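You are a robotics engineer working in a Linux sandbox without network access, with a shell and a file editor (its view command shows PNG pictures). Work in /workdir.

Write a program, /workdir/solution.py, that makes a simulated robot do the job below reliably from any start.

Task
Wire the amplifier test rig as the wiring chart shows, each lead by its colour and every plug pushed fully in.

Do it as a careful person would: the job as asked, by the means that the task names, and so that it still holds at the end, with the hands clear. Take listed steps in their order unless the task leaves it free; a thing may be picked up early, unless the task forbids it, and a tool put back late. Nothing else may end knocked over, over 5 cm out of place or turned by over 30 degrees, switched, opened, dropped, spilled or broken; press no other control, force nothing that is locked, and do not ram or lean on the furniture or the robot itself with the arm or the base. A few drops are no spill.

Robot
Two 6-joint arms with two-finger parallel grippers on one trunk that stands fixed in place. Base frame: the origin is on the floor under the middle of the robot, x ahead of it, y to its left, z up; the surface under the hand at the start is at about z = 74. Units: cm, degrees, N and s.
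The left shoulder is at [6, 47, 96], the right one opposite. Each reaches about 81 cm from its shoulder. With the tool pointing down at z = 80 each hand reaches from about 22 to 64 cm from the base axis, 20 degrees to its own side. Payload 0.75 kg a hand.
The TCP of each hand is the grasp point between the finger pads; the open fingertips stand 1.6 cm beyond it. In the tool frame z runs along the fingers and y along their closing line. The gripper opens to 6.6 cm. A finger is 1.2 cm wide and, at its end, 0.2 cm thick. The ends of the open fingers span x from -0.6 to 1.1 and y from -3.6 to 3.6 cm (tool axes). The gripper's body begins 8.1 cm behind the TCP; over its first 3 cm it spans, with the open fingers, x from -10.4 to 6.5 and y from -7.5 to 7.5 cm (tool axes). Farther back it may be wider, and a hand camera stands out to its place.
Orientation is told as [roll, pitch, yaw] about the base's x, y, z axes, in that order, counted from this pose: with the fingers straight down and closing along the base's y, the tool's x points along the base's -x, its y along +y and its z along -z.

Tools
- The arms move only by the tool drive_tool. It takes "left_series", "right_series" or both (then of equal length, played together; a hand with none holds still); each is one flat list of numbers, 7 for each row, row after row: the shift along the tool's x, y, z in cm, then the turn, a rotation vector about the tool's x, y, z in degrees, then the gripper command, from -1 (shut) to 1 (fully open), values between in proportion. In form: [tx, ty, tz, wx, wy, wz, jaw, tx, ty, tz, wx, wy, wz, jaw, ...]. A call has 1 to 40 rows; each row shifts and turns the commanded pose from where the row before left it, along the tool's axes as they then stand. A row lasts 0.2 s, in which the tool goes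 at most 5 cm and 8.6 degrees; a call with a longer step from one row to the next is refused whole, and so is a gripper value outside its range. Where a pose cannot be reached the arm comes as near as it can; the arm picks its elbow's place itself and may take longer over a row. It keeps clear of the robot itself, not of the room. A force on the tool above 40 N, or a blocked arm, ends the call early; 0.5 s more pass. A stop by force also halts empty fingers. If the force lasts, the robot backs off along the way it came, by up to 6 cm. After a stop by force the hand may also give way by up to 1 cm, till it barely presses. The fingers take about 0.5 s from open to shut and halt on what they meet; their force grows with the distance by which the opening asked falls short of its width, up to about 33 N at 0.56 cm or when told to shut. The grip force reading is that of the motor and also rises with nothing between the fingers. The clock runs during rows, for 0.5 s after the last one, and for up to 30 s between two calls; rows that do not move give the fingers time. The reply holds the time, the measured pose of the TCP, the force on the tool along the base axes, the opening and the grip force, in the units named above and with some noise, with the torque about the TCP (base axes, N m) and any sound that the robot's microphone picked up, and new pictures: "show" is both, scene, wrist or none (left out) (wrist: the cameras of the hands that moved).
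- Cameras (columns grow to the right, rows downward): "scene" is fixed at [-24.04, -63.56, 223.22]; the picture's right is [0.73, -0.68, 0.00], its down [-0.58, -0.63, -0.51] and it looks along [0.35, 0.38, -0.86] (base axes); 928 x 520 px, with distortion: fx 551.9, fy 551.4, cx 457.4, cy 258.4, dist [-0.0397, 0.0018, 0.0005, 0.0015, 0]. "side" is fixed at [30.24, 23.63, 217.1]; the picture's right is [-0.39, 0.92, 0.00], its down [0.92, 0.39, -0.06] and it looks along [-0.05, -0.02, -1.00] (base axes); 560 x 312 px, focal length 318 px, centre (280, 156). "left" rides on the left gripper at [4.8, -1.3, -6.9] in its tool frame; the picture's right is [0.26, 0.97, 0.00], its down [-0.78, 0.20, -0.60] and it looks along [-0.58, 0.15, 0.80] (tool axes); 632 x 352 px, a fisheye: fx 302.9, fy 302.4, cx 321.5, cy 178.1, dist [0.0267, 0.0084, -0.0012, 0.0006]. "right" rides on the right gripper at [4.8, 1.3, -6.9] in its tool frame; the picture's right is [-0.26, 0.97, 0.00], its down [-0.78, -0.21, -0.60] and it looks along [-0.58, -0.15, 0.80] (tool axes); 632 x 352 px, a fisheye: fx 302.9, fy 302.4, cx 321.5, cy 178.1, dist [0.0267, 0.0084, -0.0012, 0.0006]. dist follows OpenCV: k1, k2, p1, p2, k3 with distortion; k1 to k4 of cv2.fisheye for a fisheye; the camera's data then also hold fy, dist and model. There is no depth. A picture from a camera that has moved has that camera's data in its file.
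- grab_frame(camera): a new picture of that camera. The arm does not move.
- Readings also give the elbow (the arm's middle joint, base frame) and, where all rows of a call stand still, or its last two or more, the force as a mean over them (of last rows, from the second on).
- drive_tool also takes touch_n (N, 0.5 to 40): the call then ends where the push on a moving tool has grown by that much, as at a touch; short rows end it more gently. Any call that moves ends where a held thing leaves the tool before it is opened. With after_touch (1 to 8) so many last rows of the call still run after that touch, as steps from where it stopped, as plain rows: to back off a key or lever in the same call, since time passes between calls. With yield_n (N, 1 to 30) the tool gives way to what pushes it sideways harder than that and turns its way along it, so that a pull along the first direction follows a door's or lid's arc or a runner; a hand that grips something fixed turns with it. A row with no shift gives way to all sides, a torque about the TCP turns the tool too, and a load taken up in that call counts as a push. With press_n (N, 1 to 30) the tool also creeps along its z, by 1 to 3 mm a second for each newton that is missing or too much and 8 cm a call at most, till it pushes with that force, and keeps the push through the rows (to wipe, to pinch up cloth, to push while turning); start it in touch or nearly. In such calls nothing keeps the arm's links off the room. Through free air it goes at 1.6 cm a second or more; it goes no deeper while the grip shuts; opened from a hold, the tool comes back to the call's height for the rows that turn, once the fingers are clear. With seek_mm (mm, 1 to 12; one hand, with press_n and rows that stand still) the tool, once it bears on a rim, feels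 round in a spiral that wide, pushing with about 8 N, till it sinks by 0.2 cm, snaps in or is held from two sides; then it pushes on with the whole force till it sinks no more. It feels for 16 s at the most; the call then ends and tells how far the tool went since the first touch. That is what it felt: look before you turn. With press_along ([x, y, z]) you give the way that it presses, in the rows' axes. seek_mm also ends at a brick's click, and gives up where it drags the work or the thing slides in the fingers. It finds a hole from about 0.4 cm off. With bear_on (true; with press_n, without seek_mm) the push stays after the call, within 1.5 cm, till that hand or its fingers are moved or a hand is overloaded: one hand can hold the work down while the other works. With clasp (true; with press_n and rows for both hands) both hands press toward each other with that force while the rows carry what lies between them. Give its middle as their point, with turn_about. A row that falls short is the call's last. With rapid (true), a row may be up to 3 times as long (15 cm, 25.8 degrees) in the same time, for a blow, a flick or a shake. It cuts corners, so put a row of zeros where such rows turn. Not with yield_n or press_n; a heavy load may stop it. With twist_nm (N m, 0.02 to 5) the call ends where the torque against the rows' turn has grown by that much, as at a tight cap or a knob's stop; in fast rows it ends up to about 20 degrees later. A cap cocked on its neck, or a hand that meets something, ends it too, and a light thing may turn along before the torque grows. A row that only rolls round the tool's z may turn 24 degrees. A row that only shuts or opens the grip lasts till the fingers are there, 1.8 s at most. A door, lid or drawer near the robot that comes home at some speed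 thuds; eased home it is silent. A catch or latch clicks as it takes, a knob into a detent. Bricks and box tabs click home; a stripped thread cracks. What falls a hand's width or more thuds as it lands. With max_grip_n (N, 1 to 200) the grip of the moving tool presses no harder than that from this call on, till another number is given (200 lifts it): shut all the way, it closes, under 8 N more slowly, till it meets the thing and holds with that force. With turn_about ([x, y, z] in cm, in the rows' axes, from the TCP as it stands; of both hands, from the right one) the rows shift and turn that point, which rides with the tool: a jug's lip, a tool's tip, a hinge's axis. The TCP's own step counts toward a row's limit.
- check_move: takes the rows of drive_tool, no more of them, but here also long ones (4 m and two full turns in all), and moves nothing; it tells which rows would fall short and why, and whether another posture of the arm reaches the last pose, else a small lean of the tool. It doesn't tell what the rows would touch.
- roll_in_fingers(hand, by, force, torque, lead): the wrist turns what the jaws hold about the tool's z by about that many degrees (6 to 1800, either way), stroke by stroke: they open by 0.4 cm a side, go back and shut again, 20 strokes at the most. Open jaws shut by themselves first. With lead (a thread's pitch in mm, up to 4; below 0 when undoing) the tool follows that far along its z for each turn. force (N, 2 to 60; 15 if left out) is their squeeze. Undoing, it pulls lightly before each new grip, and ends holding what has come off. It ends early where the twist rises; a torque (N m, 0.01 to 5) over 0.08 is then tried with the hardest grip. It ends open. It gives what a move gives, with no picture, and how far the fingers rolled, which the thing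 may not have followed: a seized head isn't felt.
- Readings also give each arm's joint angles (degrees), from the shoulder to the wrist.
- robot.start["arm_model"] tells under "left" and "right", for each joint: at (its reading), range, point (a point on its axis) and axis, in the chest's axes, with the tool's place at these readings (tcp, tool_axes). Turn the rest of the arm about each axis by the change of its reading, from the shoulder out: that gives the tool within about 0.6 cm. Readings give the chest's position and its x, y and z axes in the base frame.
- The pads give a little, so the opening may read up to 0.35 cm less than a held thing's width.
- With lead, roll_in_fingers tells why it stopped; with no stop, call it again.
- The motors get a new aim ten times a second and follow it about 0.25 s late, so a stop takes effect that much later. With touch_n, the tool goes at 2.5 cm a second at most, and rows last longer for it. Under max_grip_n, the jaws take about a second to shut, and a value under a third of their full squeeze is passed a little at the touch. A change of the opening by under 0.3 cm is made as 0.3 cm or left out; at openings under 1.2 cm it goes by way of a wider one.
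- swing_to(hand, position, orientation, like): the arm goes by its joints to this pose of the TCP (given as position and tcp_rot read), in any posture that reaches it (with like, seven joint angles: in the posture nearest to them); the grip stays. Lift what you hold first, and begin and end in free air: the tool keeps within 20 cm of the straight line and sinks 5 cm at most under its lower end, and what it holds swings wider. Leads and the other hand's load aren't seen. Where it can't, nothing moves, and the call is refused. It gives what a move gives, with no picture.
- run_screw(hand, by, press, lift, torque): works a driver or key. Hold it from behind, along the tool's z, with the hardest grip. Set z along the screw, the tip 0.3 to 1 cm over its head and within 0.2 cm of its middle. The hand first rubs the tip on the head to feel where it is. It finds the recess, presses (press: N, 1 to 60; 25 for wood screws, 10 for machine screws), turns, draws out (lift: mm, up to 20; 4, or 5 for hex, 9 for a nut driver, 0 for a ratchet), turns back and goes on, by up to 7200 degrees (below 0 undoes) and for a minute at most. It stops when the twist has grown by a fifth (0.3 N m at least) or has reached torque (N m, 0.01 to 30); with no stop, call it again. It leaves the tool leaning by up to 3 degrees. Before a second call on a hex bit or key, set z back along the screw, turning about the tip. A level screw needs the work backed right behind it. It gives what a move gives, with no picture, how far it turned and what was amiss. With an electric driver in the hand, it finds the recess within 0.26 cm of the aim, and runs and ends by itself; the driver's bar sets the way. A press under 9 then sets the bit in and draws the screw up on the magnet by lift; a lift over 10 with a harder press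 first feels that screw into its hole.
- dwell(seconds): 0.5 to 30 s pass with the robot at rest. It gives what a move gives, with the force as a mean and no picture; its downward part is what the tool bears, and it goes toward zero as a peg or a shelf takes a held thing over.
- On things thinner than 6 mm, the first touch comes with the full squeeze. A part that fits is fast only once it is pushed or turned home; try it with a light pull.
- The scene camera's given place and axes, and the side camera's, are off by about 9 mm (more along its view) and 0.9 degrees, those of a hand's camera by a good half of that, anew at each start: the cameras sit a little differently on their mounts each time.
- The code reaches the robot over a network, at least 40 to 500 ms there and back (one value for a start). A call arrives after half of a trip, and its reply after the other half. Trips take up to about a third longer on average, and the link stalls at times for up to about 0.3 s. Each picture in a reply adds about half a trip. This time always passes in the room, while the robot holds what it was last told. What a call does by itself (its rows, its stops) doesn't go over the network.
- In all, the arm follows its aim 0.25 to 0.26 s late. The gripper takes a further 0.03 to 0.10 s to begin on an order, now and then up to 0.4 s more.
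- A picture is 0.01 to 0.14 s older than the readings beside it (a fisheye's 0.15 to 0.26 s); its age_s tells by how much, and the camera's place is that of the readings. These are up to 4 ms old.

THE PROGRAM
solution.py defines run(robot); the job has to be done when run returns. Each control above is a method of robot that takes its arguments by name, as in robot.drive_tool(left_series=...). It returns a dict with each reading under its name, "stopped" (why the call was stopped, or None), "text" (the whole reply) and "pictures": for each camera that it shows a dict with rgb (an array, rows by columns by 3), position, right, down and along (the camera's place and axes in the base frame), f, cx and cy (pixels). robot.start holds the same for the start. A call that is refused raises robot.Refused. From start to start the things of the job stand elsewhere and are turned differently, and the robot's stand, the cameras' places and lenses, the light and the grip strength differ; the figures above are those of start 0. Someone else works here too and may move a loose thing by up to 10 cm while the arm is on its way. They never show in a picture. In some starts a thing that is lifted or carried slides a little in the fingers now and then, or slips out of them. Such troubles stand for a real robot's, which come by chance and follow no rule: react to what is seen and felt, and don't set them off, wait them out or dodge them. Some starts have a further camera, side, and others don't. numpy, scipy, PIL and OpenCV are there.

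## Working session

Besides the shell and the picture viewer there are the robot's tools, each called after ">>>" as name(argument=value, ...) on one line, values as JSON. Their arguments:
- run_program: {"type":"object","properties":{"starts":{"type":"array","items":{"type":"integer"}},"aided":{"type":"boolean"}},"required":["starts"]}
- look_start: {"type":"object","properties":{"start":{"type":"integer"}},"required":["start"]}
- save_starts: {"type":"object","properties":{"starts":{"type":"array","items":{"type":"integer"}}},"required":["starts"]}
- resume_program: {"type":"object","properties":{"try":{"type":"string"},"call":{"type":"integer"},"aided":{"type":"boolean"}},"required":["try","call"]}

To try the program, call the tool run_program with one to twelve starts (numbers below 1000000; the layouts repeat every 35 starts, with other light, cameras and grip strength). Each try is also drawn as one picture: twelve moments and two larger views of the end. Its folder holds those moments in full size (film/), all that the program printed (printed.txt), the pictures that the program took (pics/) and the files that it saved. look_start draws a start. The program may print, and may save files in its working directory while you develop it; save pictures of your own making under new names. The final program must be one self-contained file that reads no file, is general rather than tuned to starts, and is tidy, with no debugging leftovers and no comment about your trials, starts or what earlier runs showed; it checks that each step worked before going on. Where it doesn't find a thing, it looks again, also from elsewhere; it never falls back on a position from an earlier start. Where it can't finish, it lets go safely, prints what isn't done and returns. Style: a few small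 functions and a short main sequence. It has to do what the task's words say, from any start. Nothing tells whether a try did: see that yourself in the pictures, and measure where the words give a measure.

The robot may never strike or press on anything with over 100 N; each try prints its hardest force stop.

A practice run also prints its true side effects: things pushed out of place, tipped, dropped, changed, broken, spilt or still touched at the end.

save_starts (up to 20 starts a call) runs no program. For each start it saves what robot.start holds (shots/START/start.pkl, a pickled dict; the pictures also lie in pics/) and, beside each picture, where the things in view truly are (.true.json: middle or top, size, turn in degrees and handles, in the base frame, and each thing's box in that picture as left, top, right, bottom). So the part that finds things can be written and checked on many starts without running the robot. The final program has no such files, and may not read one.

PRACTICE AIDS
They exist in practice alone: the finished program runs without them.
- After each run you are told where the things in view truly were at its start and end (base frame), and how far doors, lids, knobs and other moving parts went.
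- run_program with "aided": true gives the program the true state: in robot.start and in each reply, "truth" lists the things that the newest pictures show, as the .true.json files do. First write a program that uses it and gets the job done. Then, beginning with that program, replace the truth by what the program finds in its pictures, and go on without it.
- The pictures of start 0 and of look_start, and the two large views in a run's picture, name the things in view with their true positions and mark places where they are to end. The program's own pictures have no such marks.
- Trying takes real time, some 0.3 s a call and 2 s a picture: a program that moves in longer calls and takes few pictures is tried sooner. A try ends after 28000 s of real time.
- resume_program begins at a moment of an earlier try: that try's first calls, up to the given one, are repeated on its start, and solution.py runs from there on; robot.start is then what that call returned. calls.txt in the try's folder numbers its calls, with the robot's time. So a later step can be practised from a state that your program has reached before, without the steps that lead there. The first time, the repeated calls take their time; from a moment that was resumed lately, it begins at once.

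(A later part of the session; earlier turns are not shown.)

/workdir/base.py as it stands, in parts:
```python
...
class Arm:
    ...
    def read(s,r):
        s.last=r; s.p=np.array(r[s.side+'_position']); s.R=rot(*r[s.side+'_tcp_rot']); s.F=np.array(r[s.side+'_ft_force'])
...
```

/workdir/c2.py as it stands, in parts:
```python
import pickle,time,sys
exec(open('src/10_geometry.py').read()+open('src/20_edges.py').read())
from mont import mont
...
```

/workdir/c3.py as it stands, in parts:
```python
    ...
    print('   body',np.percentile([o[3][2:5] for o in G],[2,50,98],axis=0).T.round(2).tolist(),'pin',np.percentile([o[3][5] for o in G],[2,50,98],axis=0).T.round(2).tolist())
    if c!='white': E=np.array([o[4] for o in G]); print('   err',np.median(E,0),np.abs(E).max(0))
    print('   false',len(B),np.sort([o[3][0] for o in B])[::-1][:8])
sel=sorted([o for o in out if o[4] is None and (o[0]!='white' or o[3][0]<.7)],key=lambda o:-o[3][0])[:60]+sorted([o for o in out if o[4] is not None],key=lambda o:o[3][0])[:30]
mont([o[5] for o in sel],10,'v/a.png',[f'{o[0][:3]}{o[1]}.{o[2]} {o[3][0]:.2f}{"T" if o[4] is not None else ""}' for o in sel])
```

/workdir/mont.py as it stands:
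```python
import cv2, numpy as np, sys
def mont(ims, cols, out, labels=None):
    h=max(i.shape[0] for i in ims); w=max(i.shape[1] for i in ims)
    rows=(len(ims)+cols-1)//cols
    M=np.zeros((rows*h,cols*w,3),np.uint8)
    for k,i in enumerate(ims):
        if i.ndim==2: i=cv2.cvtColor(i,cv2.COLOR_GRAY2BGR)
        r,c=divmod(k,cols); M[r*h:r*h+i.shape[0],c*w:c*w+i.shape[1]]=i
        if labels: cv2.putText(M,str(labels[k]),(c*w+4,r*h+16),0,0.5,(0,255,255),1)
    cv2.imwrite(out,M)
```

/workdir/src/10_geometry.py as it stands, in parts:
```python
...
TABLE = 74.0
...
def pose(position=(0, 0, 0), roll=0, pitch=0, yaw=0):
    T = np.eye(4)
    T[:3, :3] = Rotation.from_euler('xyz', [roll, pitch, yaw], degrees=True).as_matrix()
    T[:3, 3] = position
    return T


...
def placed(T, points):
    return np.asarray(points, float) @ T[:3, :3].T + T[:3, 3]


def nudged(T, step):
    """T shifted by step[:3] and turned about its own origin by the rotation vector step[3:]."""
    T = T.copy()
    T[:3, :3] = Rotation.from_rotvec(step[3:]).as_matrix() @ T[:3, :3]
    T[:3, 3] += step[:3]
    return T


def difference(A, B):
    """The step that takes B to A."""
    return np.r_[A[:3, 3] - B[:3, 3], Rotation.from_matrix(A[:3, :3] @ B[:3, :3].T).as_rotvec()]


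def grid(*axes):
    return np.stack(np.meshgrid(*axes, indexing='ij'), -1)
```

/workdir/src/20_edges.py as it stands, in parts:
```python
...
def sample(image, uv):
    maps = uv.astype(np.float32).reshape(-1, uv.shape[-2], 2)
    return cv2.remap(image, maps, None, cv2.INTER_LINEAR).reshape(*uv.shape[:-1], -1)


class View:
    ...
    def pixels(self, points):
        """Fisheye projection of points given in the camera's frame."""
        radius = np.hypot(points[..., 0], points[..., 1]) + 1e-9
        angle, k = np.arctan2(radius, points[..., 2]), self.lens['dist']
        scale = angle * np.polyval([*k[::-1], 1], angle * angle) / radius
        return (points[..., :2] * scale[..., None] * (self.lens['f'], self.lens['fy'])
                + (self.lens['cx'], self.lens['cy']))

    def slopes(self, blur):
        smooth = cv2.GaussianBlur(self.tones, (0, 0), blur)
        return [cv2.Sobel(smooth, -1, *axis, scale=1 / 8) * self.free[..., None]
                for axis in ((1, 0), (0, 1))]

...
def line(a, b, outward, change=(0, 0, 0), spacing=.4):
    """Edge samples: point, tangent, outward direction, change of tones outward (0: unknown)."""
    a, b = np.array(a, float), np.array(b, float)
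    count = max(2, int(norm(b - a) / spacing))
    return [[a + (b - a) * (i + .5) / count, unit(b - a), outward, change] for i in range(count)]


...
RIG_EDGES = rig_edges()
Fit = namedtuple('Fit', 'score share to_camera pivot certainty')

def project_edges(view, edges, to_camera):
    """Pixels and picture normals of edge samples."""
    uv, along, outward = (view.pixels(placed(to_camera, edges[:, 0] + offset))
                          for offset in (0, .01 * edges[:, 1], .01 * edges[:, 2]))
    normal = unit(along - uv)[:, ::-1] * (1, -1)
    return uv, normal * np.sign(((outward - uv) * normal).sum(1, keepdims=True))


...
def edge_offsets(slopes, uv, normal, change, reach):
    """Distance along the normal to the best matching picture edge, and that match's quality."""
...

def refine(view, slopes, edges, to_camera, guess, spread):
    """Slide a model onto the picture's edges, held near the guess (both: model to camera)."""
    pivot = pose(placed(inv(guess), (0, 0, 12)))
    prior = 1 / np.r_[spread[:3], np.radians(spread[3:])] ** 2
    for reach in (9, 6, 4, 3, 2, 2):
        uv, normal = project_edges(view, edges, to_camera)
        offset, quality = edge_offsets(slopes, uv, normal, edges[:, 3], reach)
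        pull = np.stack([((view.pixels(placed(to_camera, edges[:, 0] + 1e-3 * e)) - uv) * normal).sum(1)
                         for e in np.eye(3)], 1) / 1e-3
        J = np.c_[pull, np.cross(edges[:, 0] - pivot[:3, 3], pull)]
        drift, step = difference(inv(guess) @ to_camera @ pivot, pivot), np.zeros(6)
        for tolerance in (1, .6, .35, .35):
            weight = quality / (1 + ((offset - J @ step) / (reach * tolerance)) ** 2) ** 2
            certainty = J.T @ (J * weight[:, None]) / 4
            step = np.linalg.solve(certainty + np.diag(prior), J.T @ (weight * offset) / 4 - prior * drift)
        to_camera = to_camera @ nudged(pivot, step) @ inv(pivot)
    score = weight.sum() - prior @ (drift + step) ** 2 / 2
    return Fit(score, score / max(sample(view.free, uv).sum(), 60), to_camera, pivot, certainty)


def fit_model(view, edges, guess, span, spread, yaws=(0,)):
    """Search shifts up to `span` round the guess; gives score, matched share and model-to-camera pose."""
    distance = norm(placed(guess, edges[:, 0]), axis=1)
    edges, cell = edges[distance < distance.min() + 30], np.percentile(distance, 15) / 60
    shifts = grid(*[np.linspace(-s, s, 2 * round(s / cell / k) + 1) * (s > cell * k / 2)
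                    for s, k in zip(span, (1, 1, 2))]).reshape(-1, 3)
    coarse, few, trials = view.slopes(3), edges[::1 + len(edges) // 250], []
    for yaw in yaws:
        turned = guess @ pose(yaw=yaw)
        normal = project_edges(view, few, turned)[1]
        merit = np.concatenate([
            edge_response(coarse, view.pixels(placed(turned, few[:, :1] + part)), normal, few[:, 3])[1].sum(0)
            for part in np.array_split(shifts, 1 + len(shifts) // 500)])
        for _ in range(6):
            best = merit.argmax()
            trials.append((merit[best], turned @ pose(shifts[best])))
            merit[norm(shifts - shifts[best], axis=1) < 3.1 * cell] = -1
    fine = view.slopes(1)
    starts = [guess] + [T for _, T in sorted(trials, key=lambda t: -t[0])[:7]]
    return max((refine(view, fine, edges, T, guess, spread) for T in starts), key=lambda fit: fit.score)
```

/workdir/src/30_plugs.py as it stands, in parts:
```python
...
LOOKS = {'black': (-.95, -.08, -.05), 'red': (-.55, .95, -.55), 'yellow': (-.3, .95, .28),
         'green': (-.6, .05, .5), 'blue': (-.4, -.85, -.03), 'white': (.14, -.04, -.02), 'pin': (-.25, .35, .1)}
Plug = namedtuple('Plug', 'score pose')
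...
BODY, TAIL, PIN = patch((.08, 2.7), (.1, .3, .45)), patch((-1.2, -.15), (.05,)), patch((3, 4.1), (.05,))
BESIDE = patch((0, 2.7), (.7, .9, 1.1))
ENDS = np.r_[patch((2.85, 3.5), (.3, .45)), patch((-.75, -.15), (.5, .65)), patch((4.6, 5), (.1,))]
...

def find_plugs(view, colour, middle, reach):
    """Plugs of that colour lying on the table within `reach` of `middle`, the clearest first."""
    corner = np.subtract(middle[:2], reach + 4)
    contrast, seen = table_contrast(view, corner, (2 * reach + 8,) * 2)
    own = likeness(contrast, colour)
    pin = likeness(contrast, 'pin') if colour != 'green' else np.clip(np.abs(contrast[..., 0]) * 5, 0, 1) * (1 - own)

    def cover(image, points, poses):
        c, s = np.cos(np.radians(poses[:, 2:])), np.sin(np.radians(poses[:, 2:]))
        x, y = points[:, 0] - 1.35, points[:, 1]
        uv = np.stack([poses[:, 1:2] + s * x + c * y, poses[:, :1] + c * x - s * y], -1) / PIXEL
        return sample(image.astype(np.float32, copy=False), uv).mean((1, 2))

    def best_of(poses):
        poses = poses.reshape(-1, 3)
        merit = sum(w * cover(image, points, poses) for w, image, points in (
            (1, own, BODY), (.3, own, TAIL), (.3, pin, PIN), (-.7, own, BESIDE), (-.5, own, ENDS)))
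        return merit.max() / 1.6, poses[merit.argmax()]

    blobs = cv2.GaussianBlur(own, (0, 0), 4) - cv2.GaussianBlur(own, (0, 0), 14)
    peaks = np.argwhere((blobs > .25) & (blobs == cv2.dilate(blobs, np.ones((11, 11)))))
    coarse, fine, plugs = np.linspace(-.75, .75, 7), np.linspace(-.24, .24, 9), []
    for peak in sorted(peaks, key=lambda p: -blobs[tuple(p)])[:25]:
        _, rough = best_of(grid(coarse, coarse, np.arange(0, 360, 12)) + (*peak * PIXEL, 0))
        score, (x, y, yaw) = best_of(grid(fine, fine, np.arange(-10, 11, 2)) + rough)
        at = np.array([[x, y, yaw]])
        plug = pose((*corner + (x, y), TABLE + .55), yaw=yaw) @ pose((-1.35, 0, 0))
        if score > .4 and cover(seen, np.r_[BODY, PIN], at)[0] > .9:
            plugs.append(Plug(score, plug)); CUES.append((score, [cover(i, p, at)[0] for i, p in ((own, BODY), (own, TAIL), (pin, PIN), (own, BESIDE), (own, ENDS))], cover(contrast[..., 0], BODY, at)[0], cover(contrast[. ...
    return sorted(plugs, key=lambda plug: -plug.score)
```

View /workdir/v/a.png

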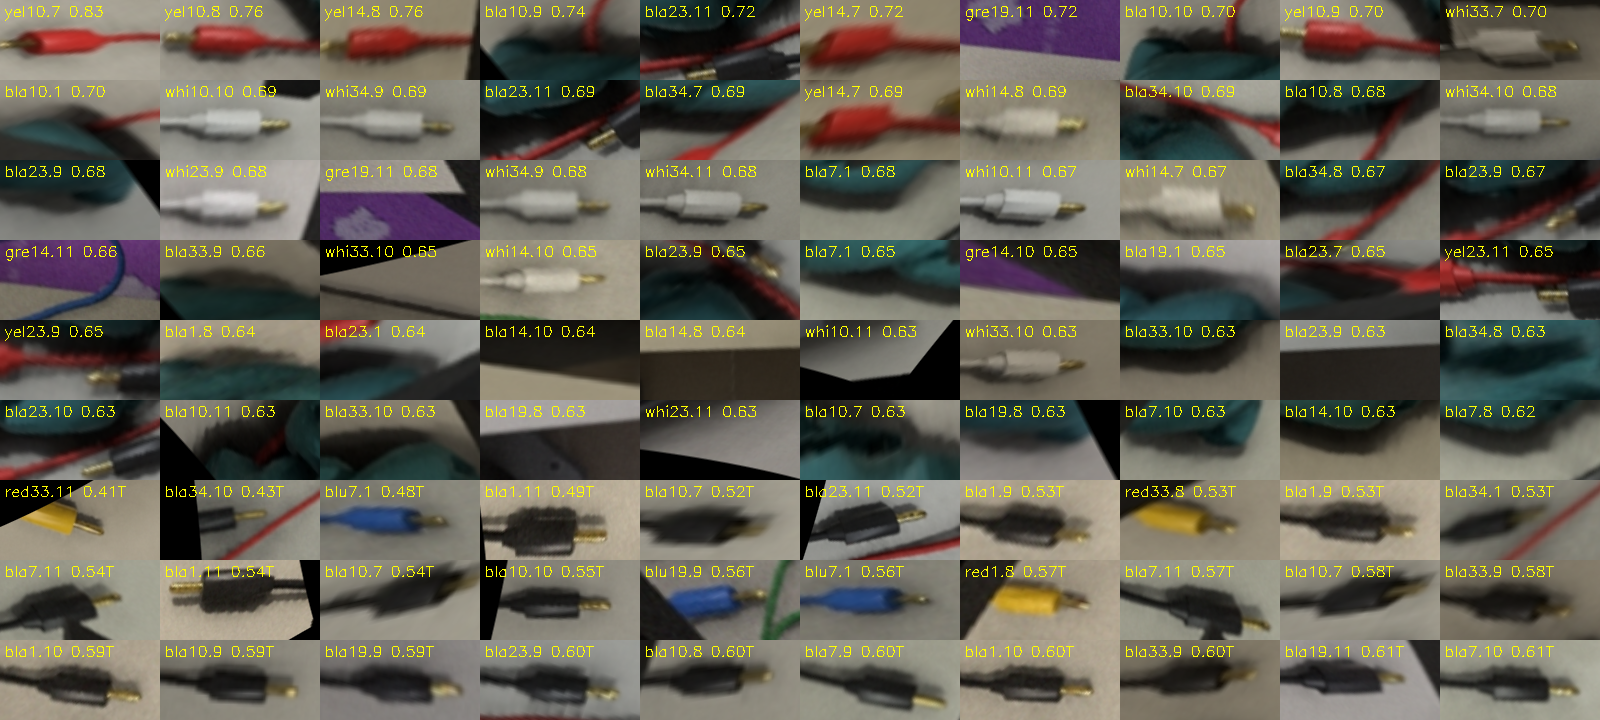

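```bash
cd /workdir; python - <<'E'
s=open('src/20_edges.py').read()
a=s.index("def refine("); b=s.index("def fit_model(")
s=s[:a]+'''def refine(view, slopes, edges, to_camera, guess, spread, pivot, reaches=(9, 6, 4, 3, 2, 2)):
    """Slide a model onto the picture's edges, held near the guess (both: model to camera)."""
    pivot = pose(pivot)
    prior = 1 / np.r_[spread[:3], np.radians(spread[3:])] ** 2
    for reach in reaches:
        uv, normal = project_edges(view, edges, to_camera)
        offset, quality = edge_offsets(slopes, uv, normal, edges[:, 3], reach)
        pull = np.stack([((view.pixels(placed(to_camera, edges[:, 0] + 1e-3 * e)) - uv) * normal).sum(1)
                         for e in np.eye(3)], 1) / 1e-3
        J = np.c_[pull, np.cross(edges[:, 0] - pivot[:3, 3], pull)]
        drift, step = difference(inv(guess) @ to_camera @ pivot, pivot), np.zeros(6)
        for tolerance in (1, .6, .35, .35):
            weight = quality / (1 + ((offset - J @ step) / (reach * tolerance)) ** 2) ** 2
            certainty = J.T @ (J * weight[:, None]) / 4
            step = np.linalg.solve(certainty + np.diag(prior), J.T @ (weight * offset) / 4 - prior * drift)
        to_camera = to_camera @ nudged(pivot, step) @ inv(pivot)
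    score = weight.sum() - prior @ (drift + step) ** 2 / 2
    return Fit(score, weight, sample(view.free, uv)[:, 0], to_camera, pivot, certainty)


'''+s[b:]
s=s.replace("'score share to_camera pivot certainty'","'score matched visible to_camera pivot certainty'")
s=s.replace("    return max((refine(view, fine, edges, T, guess, spread) for T in starts), key=lambda fit: fit.score)","    pivot = placed(inv(guess), (0, 0, 12))\n    return max((refine(view, fine, edges, T, guess, spread, pivot) for T in starts), key=lambda fit: fit.score)")
open('src/20_edges.py','w').write(s)
s=open('src/30_plugs.py').read()
a=s.index("LOOKS ="); b=s.index("Plug =")
s=s[:a]+"""LOOKS = {'black': (-.95, -.04, .02), 'red': (-.58, .8, .4), 'yellow': (-.27, .92, -.33),
         'green': (-.6, .03, -.42), 'blue': (-.45, -.8, .06), 'white': (.18, -.03, 0), 'pin': (-.3, .25, -.08)}
"""+s[b:]
a=s.index("def find_plugs(")
s=s[:a]+'''def plug_edges(colour, eye):
    """A plug's outline as seen from `eye`, in parts: two sides, the front, two pin sides, the tail."""
    facing, change = np.arctan2(eye[2], eye[1]), np.negative(LOOKS[colour])

    def spoke(turn):
        return np.array([0, np.cos(facing + turn), np.sin(facing + turn)])

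    def flank(side, x0, r0, x1, r1, change):
        out = spoke(side * np.arccos(r0 / np.hypot(*eye[1:])))
        return line((x0, 0, 0) + r0 * out, (x1, 0, 0) + r1 * out, out, change, .2)

    rim = [spoke(turn + np.pi * (eye[0] > 2.7)) for turn in (-1.1, -.9, -.7, -.5, .5, .7, .9, 1.1)]
    front = [[(2.7, 0, 0) + .56 * s, np.cross((1, 0, 0), s), (1, 0, 0), change] for s in rim]
    return ([flank(side, 0, .56, 2.7, .56, change) for side in (1, -1)] + [front]
            + [flank(side, 3.1, .2, 4.11, .2, (0, 0, 0)) for side in (1, -1)]
            + [flank(1, -1, .22, -.15, .37, change) + flank(-1, -1, .22, -.15, .37, change)])


def fit_plug(view, slopes, colour, guess, spread):
    """The plug's pose near the guess, and how well each part of its outline shows."""
    to_camera = inv(view.camera) @ guess
    parts = plug_edges(colour, inv(to_camera)[:3, 3])
    reach = max(2, 55 / norm(to_camera[:3, 3]))
    fit = refine(view, slopes, np.concatenate(parts), to_camera, to_camera, spread, (1.35, 0, 0), (2 * reach, reach, reach))
    shown = [part.mean() for part in np.split(fit.matched, np.cumsum([len(part) for part in parts])[:-1])]
    return view.camera @ fit.to_camera, np.array(shown)


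'''+s[a:]
a=s.index("        score, (x, y, yaw) = best_of(grid(fine"); 
s=s[:a]+'''        score, (x, y, yaw) = best_of(grid(fine, fine, np.arange(-9, 10, 3)) + rough)
        at = np.array([[x, y, yaw]])
        plug = pose((*corner + (x, y), TABLE + .55), yaw=yaw) @ pose((-1.35, 0, 0))
        if score > .4 and cover(seen, np.r_[BODY, PIN], at)[0] > .9:
            plug, shown = fit_plug(view, slopes, colour, plug, (.3, .3, .01, .1, .1, 8))
            plugs.append(Plug(score, plug)); CUES.append((score, [cover(i, p, at)[0] for i, p in ((own, BODY), (own, TAIL), (pin, PIN), (own, BESIDE), (own, ENDS))], cover(contrast[..., 0], BODY, at)[0], cover(contrast[..., 1], BODY, at)[0], cover(contrast[..., 2], BODY, at)[0], [cover(contrast[..., i], PIN, at)[0] for i in range(3)], shown, plug))
    return sorted(plugs, key=lambda plug: -plug.score)


'''
s=s.replace("np.linspace(-.24, .24, 9), []","np.linspace(-.2, .2, 5), []\n    slopes = view.slopes(.8)")
open('src/30_plugs.py','w').write(s)
s=open('c3.py').read()
s=s.replace("    if c!='white': E=","    print('   shown',np.percentile([o[3][6] for o in G],[2,10,50],axis=0).T.round(2).tolist())\n    if B: print('   shownF',np.percentile([o[3][6] for o in B],[50,90,98],axis=0).T.round(2).tolist())\n    if c!='white': E=")
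s=s.replace("sel=sorted(","for o in out: w=o[3][6]; o[3][1].append((w[0]+w[1]+2*w[2]+w[3]+w[4]+w[5])/7)\nsel=sorted(").replace("o[3][0]<.7)],key=lambda o:-o[3][0])[:60]","o[3][1][-1]<.45)],key=lambda o:-o[3][1][-1])[:40]").replace("key=lambda o:o[3][0])[:30]","key=lambda o:o[3][1][-1])[:40]").replace("{o[3][0]:.2f}{","{o[3][1][-1]:.2f}{")
open('c3.py','w').write(s)
E
python c3.py
```

```text
0.10602443996402952
black 56 score [0.57 0.61 0.74] cues [[0.83, 0.96, 1.0], [0.2, 0.98, 1.0], [0.77, 0.97, 1.0], [0.01, 0.26, 0.56], [0.09, 0.28, 0.44]]
   body [[-1.13, -0.98, -0.8], [-0.06, -0.04, -0.01], [0.01, 0.02, 0.02]] pin [[-0.73, -0.48, -0.27], [0.18, 0.29, 0.44], [-0.12, -0.08, -0.04]]
   shown [[0.08, 0.18, 0.49], [0.01, 0.04, 0.61], [0.01, 0.1, 0.4], [0.01, 0.02, 0.19], [0.02, 0.14, 0.42], [0.01, 0.15, 0.48]]
   shownF [[0.12, 0.5, 0.79], [0.07, 0.48, 0.66], [0.0, 0.14, 0.35], [0.07, 0.63, 0.84], [0.06, 0.59, 0.76], [0.21, 0.42, 0.46]]
   err [-0.12  0.15 -0.46] [  1.57   1.13 176.39]
   false 345 [0.68 0.67 0.67 0.66 0.66 0.65 0.65 0.65]
red 69 score [0.44 0.59 0.92] cues [[0.32, 0.98, 1.0], [0.56, 0.99, 1.0], [0.38, 0.95, 1.0], [0.0, 0.02, 0.37], [0.0, 0.06, 0.3]]
   body [[-0.74, -0.58, -0.34], [0.24, 0.81, 0.92], [0.14, 0.4, 0.44]] pin [[-0.65, -0.4, -0.07], [0.16, 0.31, 0.48], [-0.12, -0.07, 0.04]]
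   shown [[0.0, 0.24, 0.68], [0.0, 0.32, 0.64], [0.0, 0.1, 0.43], [0.01, 0.04, 0.28], [0.01, 0.05, 0.33], [0.07, 0.28, 0.54]]
   shownF [[0.0, 0.08, 0.25], [0.0, 0.23, 0.47], [0.0, 0.0, 0.05], [0.43, 0.67, 0.81], [0.22, 0.69, 0.82], [0.2, 0.38, 0.42]]
   err [0.18 0.06 0.03] [  1.22   1.35 146.96]
   false 21 [0.58 0.55 0.55 0.55 0.53 0.51 0.48 0.46]
yellow 60 score [0.7  0.74 0.95] cues [[0.91, 0.99, 1.0], [0.0, 0.98, 1.0], [0.88, 0.99, 1.0], [0.0, 0.02, 0.11], [0.0, 0.04, 0.34]]
   body [[-0.45, -0.27, -0.14], [0.8, 0.93, 1.05], [-0.38, -0.33, -0.27]] pin [[-0.64, -0.35, -0.08], [0.27, 0.34, 0.44], [-0.13, -0.1, -0.07]]
   shown [[0.28, 0.37, 0.6], [0.42, 0.49, 0.65], [0.02, 0.06, 0.37], [0.0, 0.03, 0.29], [0.02, 0.14, 0.38], [0.0, 0.17, 0.52]]
   shownF [[0.0, 0.11, 0.19], [0.0, 0.02, 0.07], [0.0, 0.0, 0.01], [0.51, 0.81, 0.86], [0.61, 0.81, 0.85], [0.18, 0.27, 0.38]]
   err [0.04 0.22 0.35] [1.03 1.08 4.24]
   false 14 [0.56 0.55 0.55 0.55 0.54 0.52 0.51 0.51]
green 58 score [0.74 0.76 0.92] cues [[0.92, 0.97, 1.0], [0.02, 0.98, 1.0], [0.5, 0.89, 1.0], [0.0, 0.01, 0.11], [0.0, 0.04, 0.25]]
   body [[-0.71, -0.53, -0.39], [-0.15, -0.13, -0.11], [-0.46, -0.41, -0.35]] pin [[-0.55, -0.32, 0.08], [-0.07, -0.04, -0.01], [-0.06, 0.0, 0.01]]
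   shown [[0.03, 0.19, 0.55], [0.04, 0.06, 0.37], [0.02, 0.22, 0.44], [0.04, 0.06, 0.21], [0.0, 0.02, 0.13], [0.01, 0.05, 0.41]]
   shownF [[0.0, 0.19, 0.61], [0.0, 0.14, 0.41], [0.0, 0.01, 0.16], [0.03, 0.38, 0.68], [0.07, 0.53, 0.68], [0.05, 0.29, 0.37]]
   err [-0.09 -0.1  -0.14] [0.88 1.05 6.24]
   false 45 [0.83 0.78 0.75 0.73 0.71 0.7  0.7  0.69]
blue 66 score [0.67 0.78 0.93] cues [[0.88, 0.98, 1.0], [0.04, 0.99, 1.0], [0.51, 0.95, 1.0], [0.0, 0.02, 0.14], [0.0, 0.04, 0.22]]
   body [[-0.53, -0.45, -0.34], [-0.87, -0.79, -0.69], [0.05, 0.06, 0.07]] pin [[-0.51, -0.38, -0.06], [0.13, 0.26, 0.36], [-0.11, -0.08, -0.04]]
   shown [[0.5, 0.58, 0.69], [0.16, 0.22, 0.6], [0.0, 0.02, 0.43], [0.03, 0.11, 0.37], [0.02, 0.06, 0.3], [0.04, 0.14, 0.53]]
   shownF [[0.01, 0.27, 0.55], [0.0, 0.31, 0.36], [0.0, 0.0, 0.04], [0.31, 0.54, 0.62], [0.28, 0.77, 0.8], [0.22, 0.35, 0.35]]
   err [ 0.07 -0.31  0.31] [0.84 1.   2.3 ]
   false 12 [0.5  0.48 0.48 0.45 0.45 0.44 0.43 0.42]
white 78 score [0.6  0.62 0.83] cues [[0.65, 0.88, 0.98], [0.07, 0.84, 1.0], [0.0, 0.87, 0.99], [0.0, 0.0, 0.15], [0.0, 0.01, 0.22]]
   body [[0.11, 0.21, 0.39], [-0.04, -0.03, 0.02], [-0.01, 0.01, 0.01]] pin [[-0.47, -0.25, 0.06], [-0.0, 0.22, 0.35], [-0.1, -0.06, -0.0]]
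   shown [[0.0, 0.17, 0.55], [0.0, 0.08, 0.36], [0.0, 0.0, 0.21], [0.0, 0.0, 0.37], [0.0, 0.0, 0.32], [0.01, 0.15, 0.44]]
   shownF [[0.01, 0.33, 0.64], [0.02, 0.22, 0.45], [0.0, 0.05, 0.12], [0.01, 0.16, 0.57], [0.0, 0.17, 0.65], [0.21, 0.4, 0.44]]
   false 37 [0.59 0.59 0.59 0.58 0.58 0.58 0.58 0.57]
```

View /workdir/v/a.png

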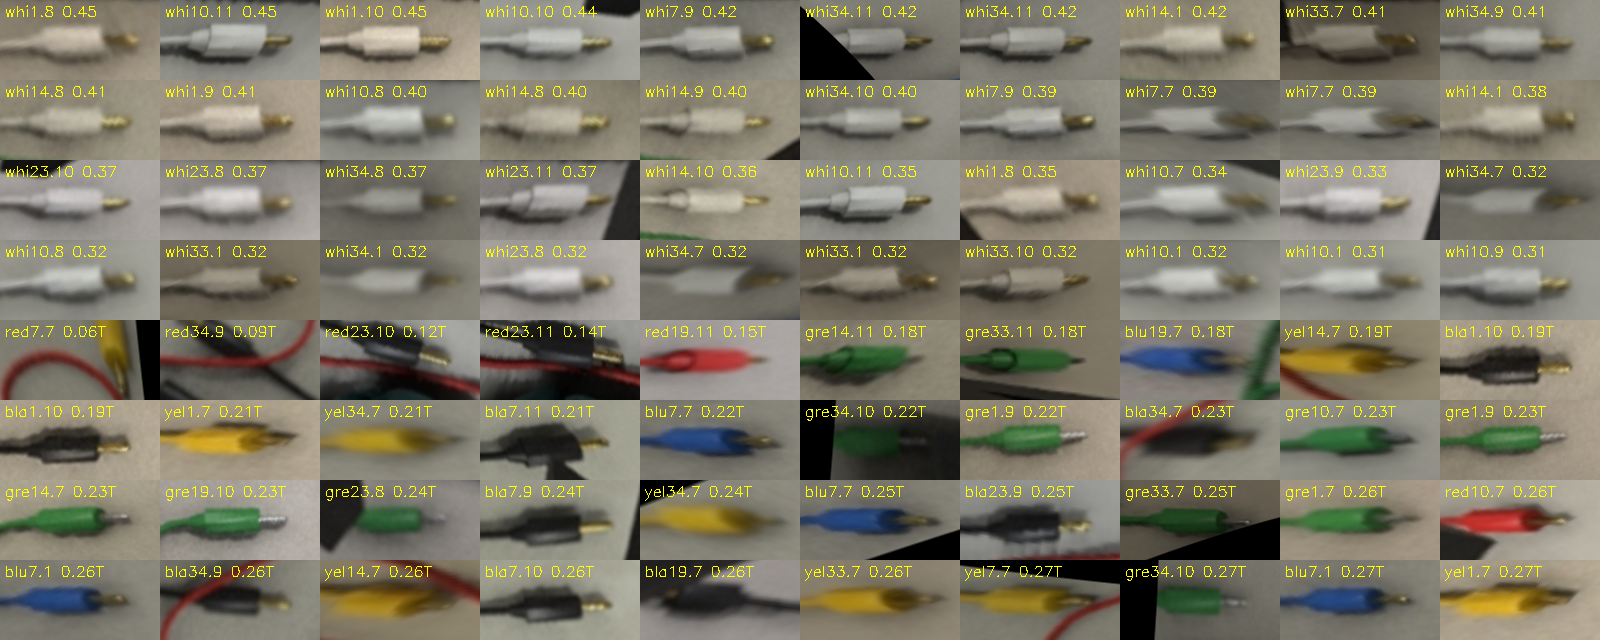

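```bash
cd /workdir && ls && wc -l src/* && cat src/10_geometry.py src/20_edges.py
```

```text
a1.pkl
a1.py
a2.pkl
a2.py
a3.py
a4.py
a5.pkl
a5.py
a6.npy
a6.py
a7.py
b1.py
b2.py
b3.pkl
b3.py
b4.py
b5.py
b6.pkl
b6.py
ba.pkl
ba.py
base.py
c1.pkl
c1.py
c2.py
c3.pkl
c3.py
cal.pkl
cal.py
cal2.pkl
cam.py
kin.py
lg.py
mont.py
mounts.pkl
pics
runs
shots
show.py
solution.py
src
start0
t1.py
t10.py
t2.py
t3.py
t4.py
t5.py
t6.py
t7.py
t8.py
t9.py
trk.py
v
zoom.py
   71 src/10_geometry.py
  176 src/20_edges.py
  105 src/30_plugs.py
  352 total
"""Wire the amplifier test rig with two soft arms and their hand cameras.

The rig stands loose and slides before a plug goes home, so the plugs are first set into their
sockets; the rig is then drawn near, held from behind while they are pressed home, and put back.
Poses are 4 x 4 matrices, in cm. Rig frame: origin on the table under the middle of the front
faces, x into the sockets, z up. Plug frame: origin at the body's rear shoulder, x to the pin.
"""
from collections import namedtuple

import cv2
import numpy as np
from numpy.linalg import inv, norm
from scipy.optimize import least_squares
from scipy.spatial.transform import Rotation

TABLE = 74.0
SOCKET_Z = 4.24
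SOCKETS = {'supply -': 31.72, 'supply +': 27.31, '10A': 17.99, 'COM': 13.98, 'DC +': 6.55, 'DC -': 2.97,
           'IN': -1.24, 'SPK +': -5.42, 'SPK -': -9.02, 'OUT': -17.22, 'speaker +': -27.48,
           'speaker -': -31.48}
CHART = {'black': ('supply -', 'DC -'), 'red': ('supply +', '10A'), 'yellow': ('COM', 'DC +'),
         'green': ('OUT', 'IN'), 'blue': ('speaker +', 'SPK +'), 'white': ('speaker -', 'SPK -')}
# Left side, right side, top, back and colour of each unit on the rig's board.
UNITS = [(35.5, 23.53, 8.16, 10.56, (150, 145, 128)), (20.74, 11.21, 6.18, 10.72, (45, 43, 42)),
         (8.7, -11.19, 6.18, 9.84, (45, 43, 42)), (-13.7, -20.67, 6.14, 10.0, (150, 145, 128)),
         (-23.52, -35.4, 8.14, 10.7, (135, 100, 55))]


# ---------------------------------------------------------------- geometry

def unit(v):
    return v / (norm(v, axis=-1, keepdims=True) + 1e-12)


def pose(position=(0, 0, 0), roll=0, pitch=0, yaw=0):
    T = np.eye(4)
    T[:3, :3] = Rotation.from_euler('xyz', [roll, pitch, yaw], degrees=True).as_matrix()
    T[:3, 3] = position
    return T


def hand(position, roll=0, pitch=0, yaw=0):
    """A tool pose, with the angles counted from fingers straight down."""
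    return pose(position, roll, pitch, yaw) @ np.diag([-1., 1, -1, 1])


def heading(T):
    return np.degrees(np.arctan2(T[1, 0], T[0, 0]))


def placed(T, points):
    return np.asarray(points, float) @ T[:3, :3].T + T[:3, 3]


def nudged(T, step):
    """T shifted by step[:3] and turned about its own origin by the rotation vector step[3:]."""
    T = T.copy()
    T[:3, :3] = Rotation.from_rotvec(step[3:]).as_matrix() @ T[:3, :3]
    T[:3, 3] += step[:3]
    return T


def difference(A, B):
    """The step that takes B to A."""
    return np.r_[A[:3, 3] - B[:3, 3], Rotation.from_matrix(A[:3, :3] @ B[:3, :3].T).as_rotvec()]


def grid(*axes):
    return np.stack(np.meshgrid(*axes, indexing='ij'), -1)


# ---------------------------------------------------------------- pictures and edge models

def tones(rgb):
    """Log brightness and two log colour differences: their changes do not depend on the light."""
    mix = np.array([[1 / 3, 1 / 3, 1 / 3], [1, 0, -1], [.5, -1, .5]], np.float32)
    return np.log(np.asarray(rgb, np.float32) + 25) @ mix.T


def sample(image, uv):
    maps = uv.astype(np.float32).reshape(-1, uv.shape[-2], 2)
    return cv2.remap(image, maps, None, cv2.INTER_LINEAR).reshape(*uv.shape[:-1], -1)


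class View:
    """A hand camera's picture; `free` marks the pixels that the fingers do not cover."""

    def __init__(self, picture, opening):
        self.lens, self.opening = picture, opening
        self.tones = tones(picture['rgb'])
        self.free = np.pad(np.ones(np.subtract(self.tones.shape[:2], 8), np.float32), 4)

    def pixels(self, points):
        """Fisheye projection of points given in the camera's frame."""
        radius = np.hypot(points[..., 0], points[..., 1]) + 1e-9
        angle, k = np.arctan2(radius, points[..., 2]), self.lens['dist']
        scale = angle * np.polyval([*k[::-1], 1], angle * angle) / radius
        return (points[..., :2] * scale[..., None] * (self.lens['f'], self.lens['fy'])
                + (self.lens['cx'], self.lens['cy']))

    def slopes(self, blur):
        smooth = cv2.GaussianBlur(self.tones, (0, 0), blur)
        return [cv2.Sobel(smooth, -1, *axis, scale=1 / 8) * self.free[..., None]
                for axis in ((1, 0), (0, 1))]

    def cover(self, corners):
        """Mark the convex body with these corners (camera frame) as hiding what lies behind it."""
        mixes = np.concatenate([corners * s + corners[:, None] * (1 - s) for s in (0, .25, .5)])
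        outline = cv2.convexHull(self.pixels(mixes.reshape(-1, 3)).astype(np.int32))
        cv2.fillPoly(self.free, [outline], 0)
        cv2.polylines(self.free, [outline], True, 0, 5)

    def cover_fingers(self, mount):
        tip = [(-.17, 0, 1.6), (.78, 0, 1.6), (.78, .2, 1.6)]
        waist = [(-1.3, .3, -1.3), (1, .4, -2.4), (1.6, 1.9, -2.5)]
        root = [(-4.4, 2, -15), (-1.3, 1, -8.4), (1, 3.9, -3.8), (2.5, 3.1, -4.9), (-6, 4.5, -7.4)]
        for side in (1, -1):
            for part in (tip + waist, waist + root):
                self.cover(placed(inv(mount), np.add(part, (0, self.opening / 2, 0)) * (1, side, 1)))


def line(a, b, outward, change=(0, 0, 0), spacing=.4):
    """Edge samples: point, tangent, outward direction, change of tones outward (0: unknown)."""
    a, b = np.array(a, float), np.array(b, float)
    count = max(2, int(norm(b - a) / spacing))
    return [[a + (b - a) * (i + .5) / count, unit(b - a), outward, change] for i in range(count)]


def ring(y, radius, change, count=20):
    spokes = [np.array([0, np.cos(a), np.sin(a)]) for a in np.arange(count) * 2 * np.pi / count]
    return [[(-.05, y, SOCKET_Z) + radius * s, np.cross((1, 0, 0), s), s, change] for s in spokes]


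def rig_edges():
    mat, wood, table, rim = tones([(100, 108, 116), (125, 97, 58), (190, 180, 165), (150, 146, 132)])
    red, black, dark, lid, board = tones([(150, 30, 30), (33, 32, 30), (45, 43, 42), (68, 65, 63), (40, 90, 170)])
    edges = line((-.9, 37.55, 1.06), (-.9, -37.55, 1.06), (-1, 0, 0), wood - mat, .6)
    edges += line((-1.22, 38, 0), (-1.22, -38, 0), (-1, 0, -1), table - wood, .6)
    edges += line((.96, 7.77, 6.31), (.96, -10.23, 6.31), (-1, 0, 0), lid - board, .6)
    for side, y in ((1, 7.77), (-1, -10.23)):
        edges += line((-.9, 37.55 * side, 1.06), (3, 37.55 * side, 1.06), (0, side, 0), wood - mat)
        edges += line((.96, y, 6.31), (6, y, 6.31), (0, side, 0), lid - board)
    for left, right, top, back, colour in UNITS:
        edges += line((0, left, 1.06), (0, right, 1.06), (-1, 0, -1), mat - tones(colour))
        edges += line((0, left, top), (0, right, top), (1, 0, 1), tones(np.multiply(colour, 1.5)) - tones(colour))
        edges += line((back, left, top), (back, right, top), (1, 0, 0), spacing=.6)
        for side, y in ((1, left), (-1, right)):
            edges += line((0, y, 1.06), (0, y, top), (0, side, 0), spacing=.3)
            edges += line((0, y, top), (back, y, top), (0, side, 0), spacing=.8)
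    for name, y in SOCKETS.items():
        if name in ('IN', 'OUT'):
            edges += ring(y, .23, (1, 0, 0), 10)
        if name[-1] in '+A':
            edges += ring(y, .68, rim - red)
        elif -12 < y < 20:
            edges += ring(y, .92, dark - rim)
        elif name != 'OUT':
            edges += ring(y, .69, rim - black)
    return np.array(edges)


def finger_edges(opening):
    edges = []
    for side in (1, -1):
        corners = [(-1.476, .354, -2), (-.173, 0, 1.59), (.776, 0, 1.6), (.776, .203, 1.6), (1.31, 1.319, -1)]
        corners = np.add(corners, (0, opening / 2, 0)) * (1, side, 1)
        for i, outward in ((0, (-1, -side, 0)), (1, (0, -side, 1)), (3, (1, side, 1))):
            edges += line(corners[i], corners[i + 1], outward, (1, 0, 0), .09)
    return np.array(edges)


RIG_EDGES = rig_edges()
Fit = namedtuple('Fit', 'score matched visible to_camera pivot certainty')


def project_edges(view, edges, to_camera):
    """Pixels and picture normals of edge samples."""
    uv, along, outward = (view.pixels(placed(to_camera, edges[:, 0] + offset))
                          for offset in (0, .01 * edges[:, 1], .01 * edges[:, 2]))
    normal = unit(along - uv)[:, ::-1] * (1, -1)
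    return uv, normal * np.sign(((outward - uv) * normal).sum(1, keepdims=True))


def edge_response(slopes, uv, normal, change):
    """Contrast across each edge sample at the pixels uv, and its likeness (0..1) to that edge."""
    gx, gy = sample(slopes[0], uv), sample(slopes[1], uv)
    across = gx * normal[:, None, :1] + gy * normal[:, None, 1:]
    size = np.sqrt((gx ** 2 + gy ** 2).sum(-1)) + 1e-9
    contrast = np.where(change.any(1)[:, None], (across * unit(change)[:, None]).sum(-1), norm(across, axis=-1))
    return contrast, np.clip(contrast / size, 0, 1) ** 4 * size / (size + .02)


def edge_offsets(slopes, uv, normal, change, reach):
    """Distance along the normal to the best matching picture edge, and that match's quality."""
    steps = np.arange(-reach - 1, reach + 1.01, .5)
    contrast, like = edge_response(slopes, uv[:, None] + steps[:, None] * normal[:, None], normal, change)
    before, here, after = contrast[:, :-2], contrast[:, 1:-1], contrast[:, 2:]
    merit = ((here > before) & (here >= after) & (here > .012)) * like[:, 1:-1]
    best = np.arange(len(uv)), (merit * np.exp(-.5 * (steps[1:-1] / reach) ** 2)).argmax(1)
    bend = np.minimum(before[best] - 2 * here[best] + after[best], -1e-9)
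    offset = steps[1:-1][best[1]] + np.clip((before[best] - after[best]) / bend, -1, 1) / 4
    return offset, np.where(merit[best] > .3, merit[best], 0)


def refine(view, slopes, edges, to_camera, guess, spread, pivot, reaches=(9, 6, 4, 3, 2, 2)):
    """Slide a model onto the picture's edges, held near the guess (both: model to camera)."""
    pivot = pose(pivot)
    prior = 1 / np.r_[spread[:3], np.radians(spread[3:])] ** 2
    for reach in reaches:
        uv, normal = project_edges(view, edges, to_camera)
        offset, quality = edge_offsets(slopes, uv, normal, edges[:, 3], reach)
        pull = np.stack([((view.pixels(placed(to_camera, edges[:, 0] + 1e-3 * e)) - uv) * normal).sum(1)
                         for e in np.eye(3)], 1) / 1e-3
        J = np.c_[pull, np.cross(edges[:, 0] - pivot[:3, 3], pull)]
        drift, step = difference(inv(guess) @ to_camera @ pivot, pivot), np.zeros(6)
        for tolerance in (1, .6, .35, .35):
            weight = quality / (1 + ((offset - J @ step) / (reach * tolerance)) ** 2) ** 2
            certainty = J.T @ (J * weight[:, None]) / 4
            step = np.linalg.solve(certainty + np.diag(prior), J.T @ (weight * offset) / 4 - prior * drift)
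        to_camera = to_camera @ nudged(pivot, step) @ inv(pivot)
    score = weight.sum() - prior @ (drift + step) ** 2 / 2
    return Fit(score, weight, sample(view.free, uv)[:, 0], to_camera, pivot, certainty)


def fit_model(view, edges, guess, span, spread, yaws=(0,)):
    """Search shifts up to `span` round the guess; gives score, matched share and model-to-camera pose."""
    distance = norm(placed(guess, edges[:, 0]), axis=1)
    edges, cell = edges[distance < distance.min() + 30], np.percentile(distance, 15) / 60
    shifts = grid(*[np.linspace(-s, s, 2 * round(s / cell / k) + 1) * (s > cell * k / 2)
                    for s, k in zip(span, (1, 1, 2))]).reshape(-1, 3)
    coarse, few, trials = view.slopes(3), edges[::1 + len(edges) // 250], []
    for yaw in yaws:
        turned = guess @ pose(yaw=yaw)
        normal = project_edges(view, few, turned)[1]
        merit = np.concatenate([
            edge_response(coarse, view.pixels(placed(turned, few[:, :1] + part)), normal, few[:, 3])[1].sum(0)
            for part in np.array_split(shifts, 1 + len(shifts) // 500)])
        for _ in range(6):
            best = merit.argmax()
            trials.append((merit[best], turned @ pose(shifts[best])))
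            merit[norm(shifts - shifts[best], axis=1) < 3.1 * cell] = -1
    fine = view.slopes(1)
    starts = [guess] + [T for _, T in sorted(trials, key=lambda t: -t[0])[:7]]
    pivot = placed(inv(guess), (0, 0, 12))
    return max((refine(view, fine, edges, T, guess, spread, pivot) for T in starts), key=lambda fit: fit.score)
```

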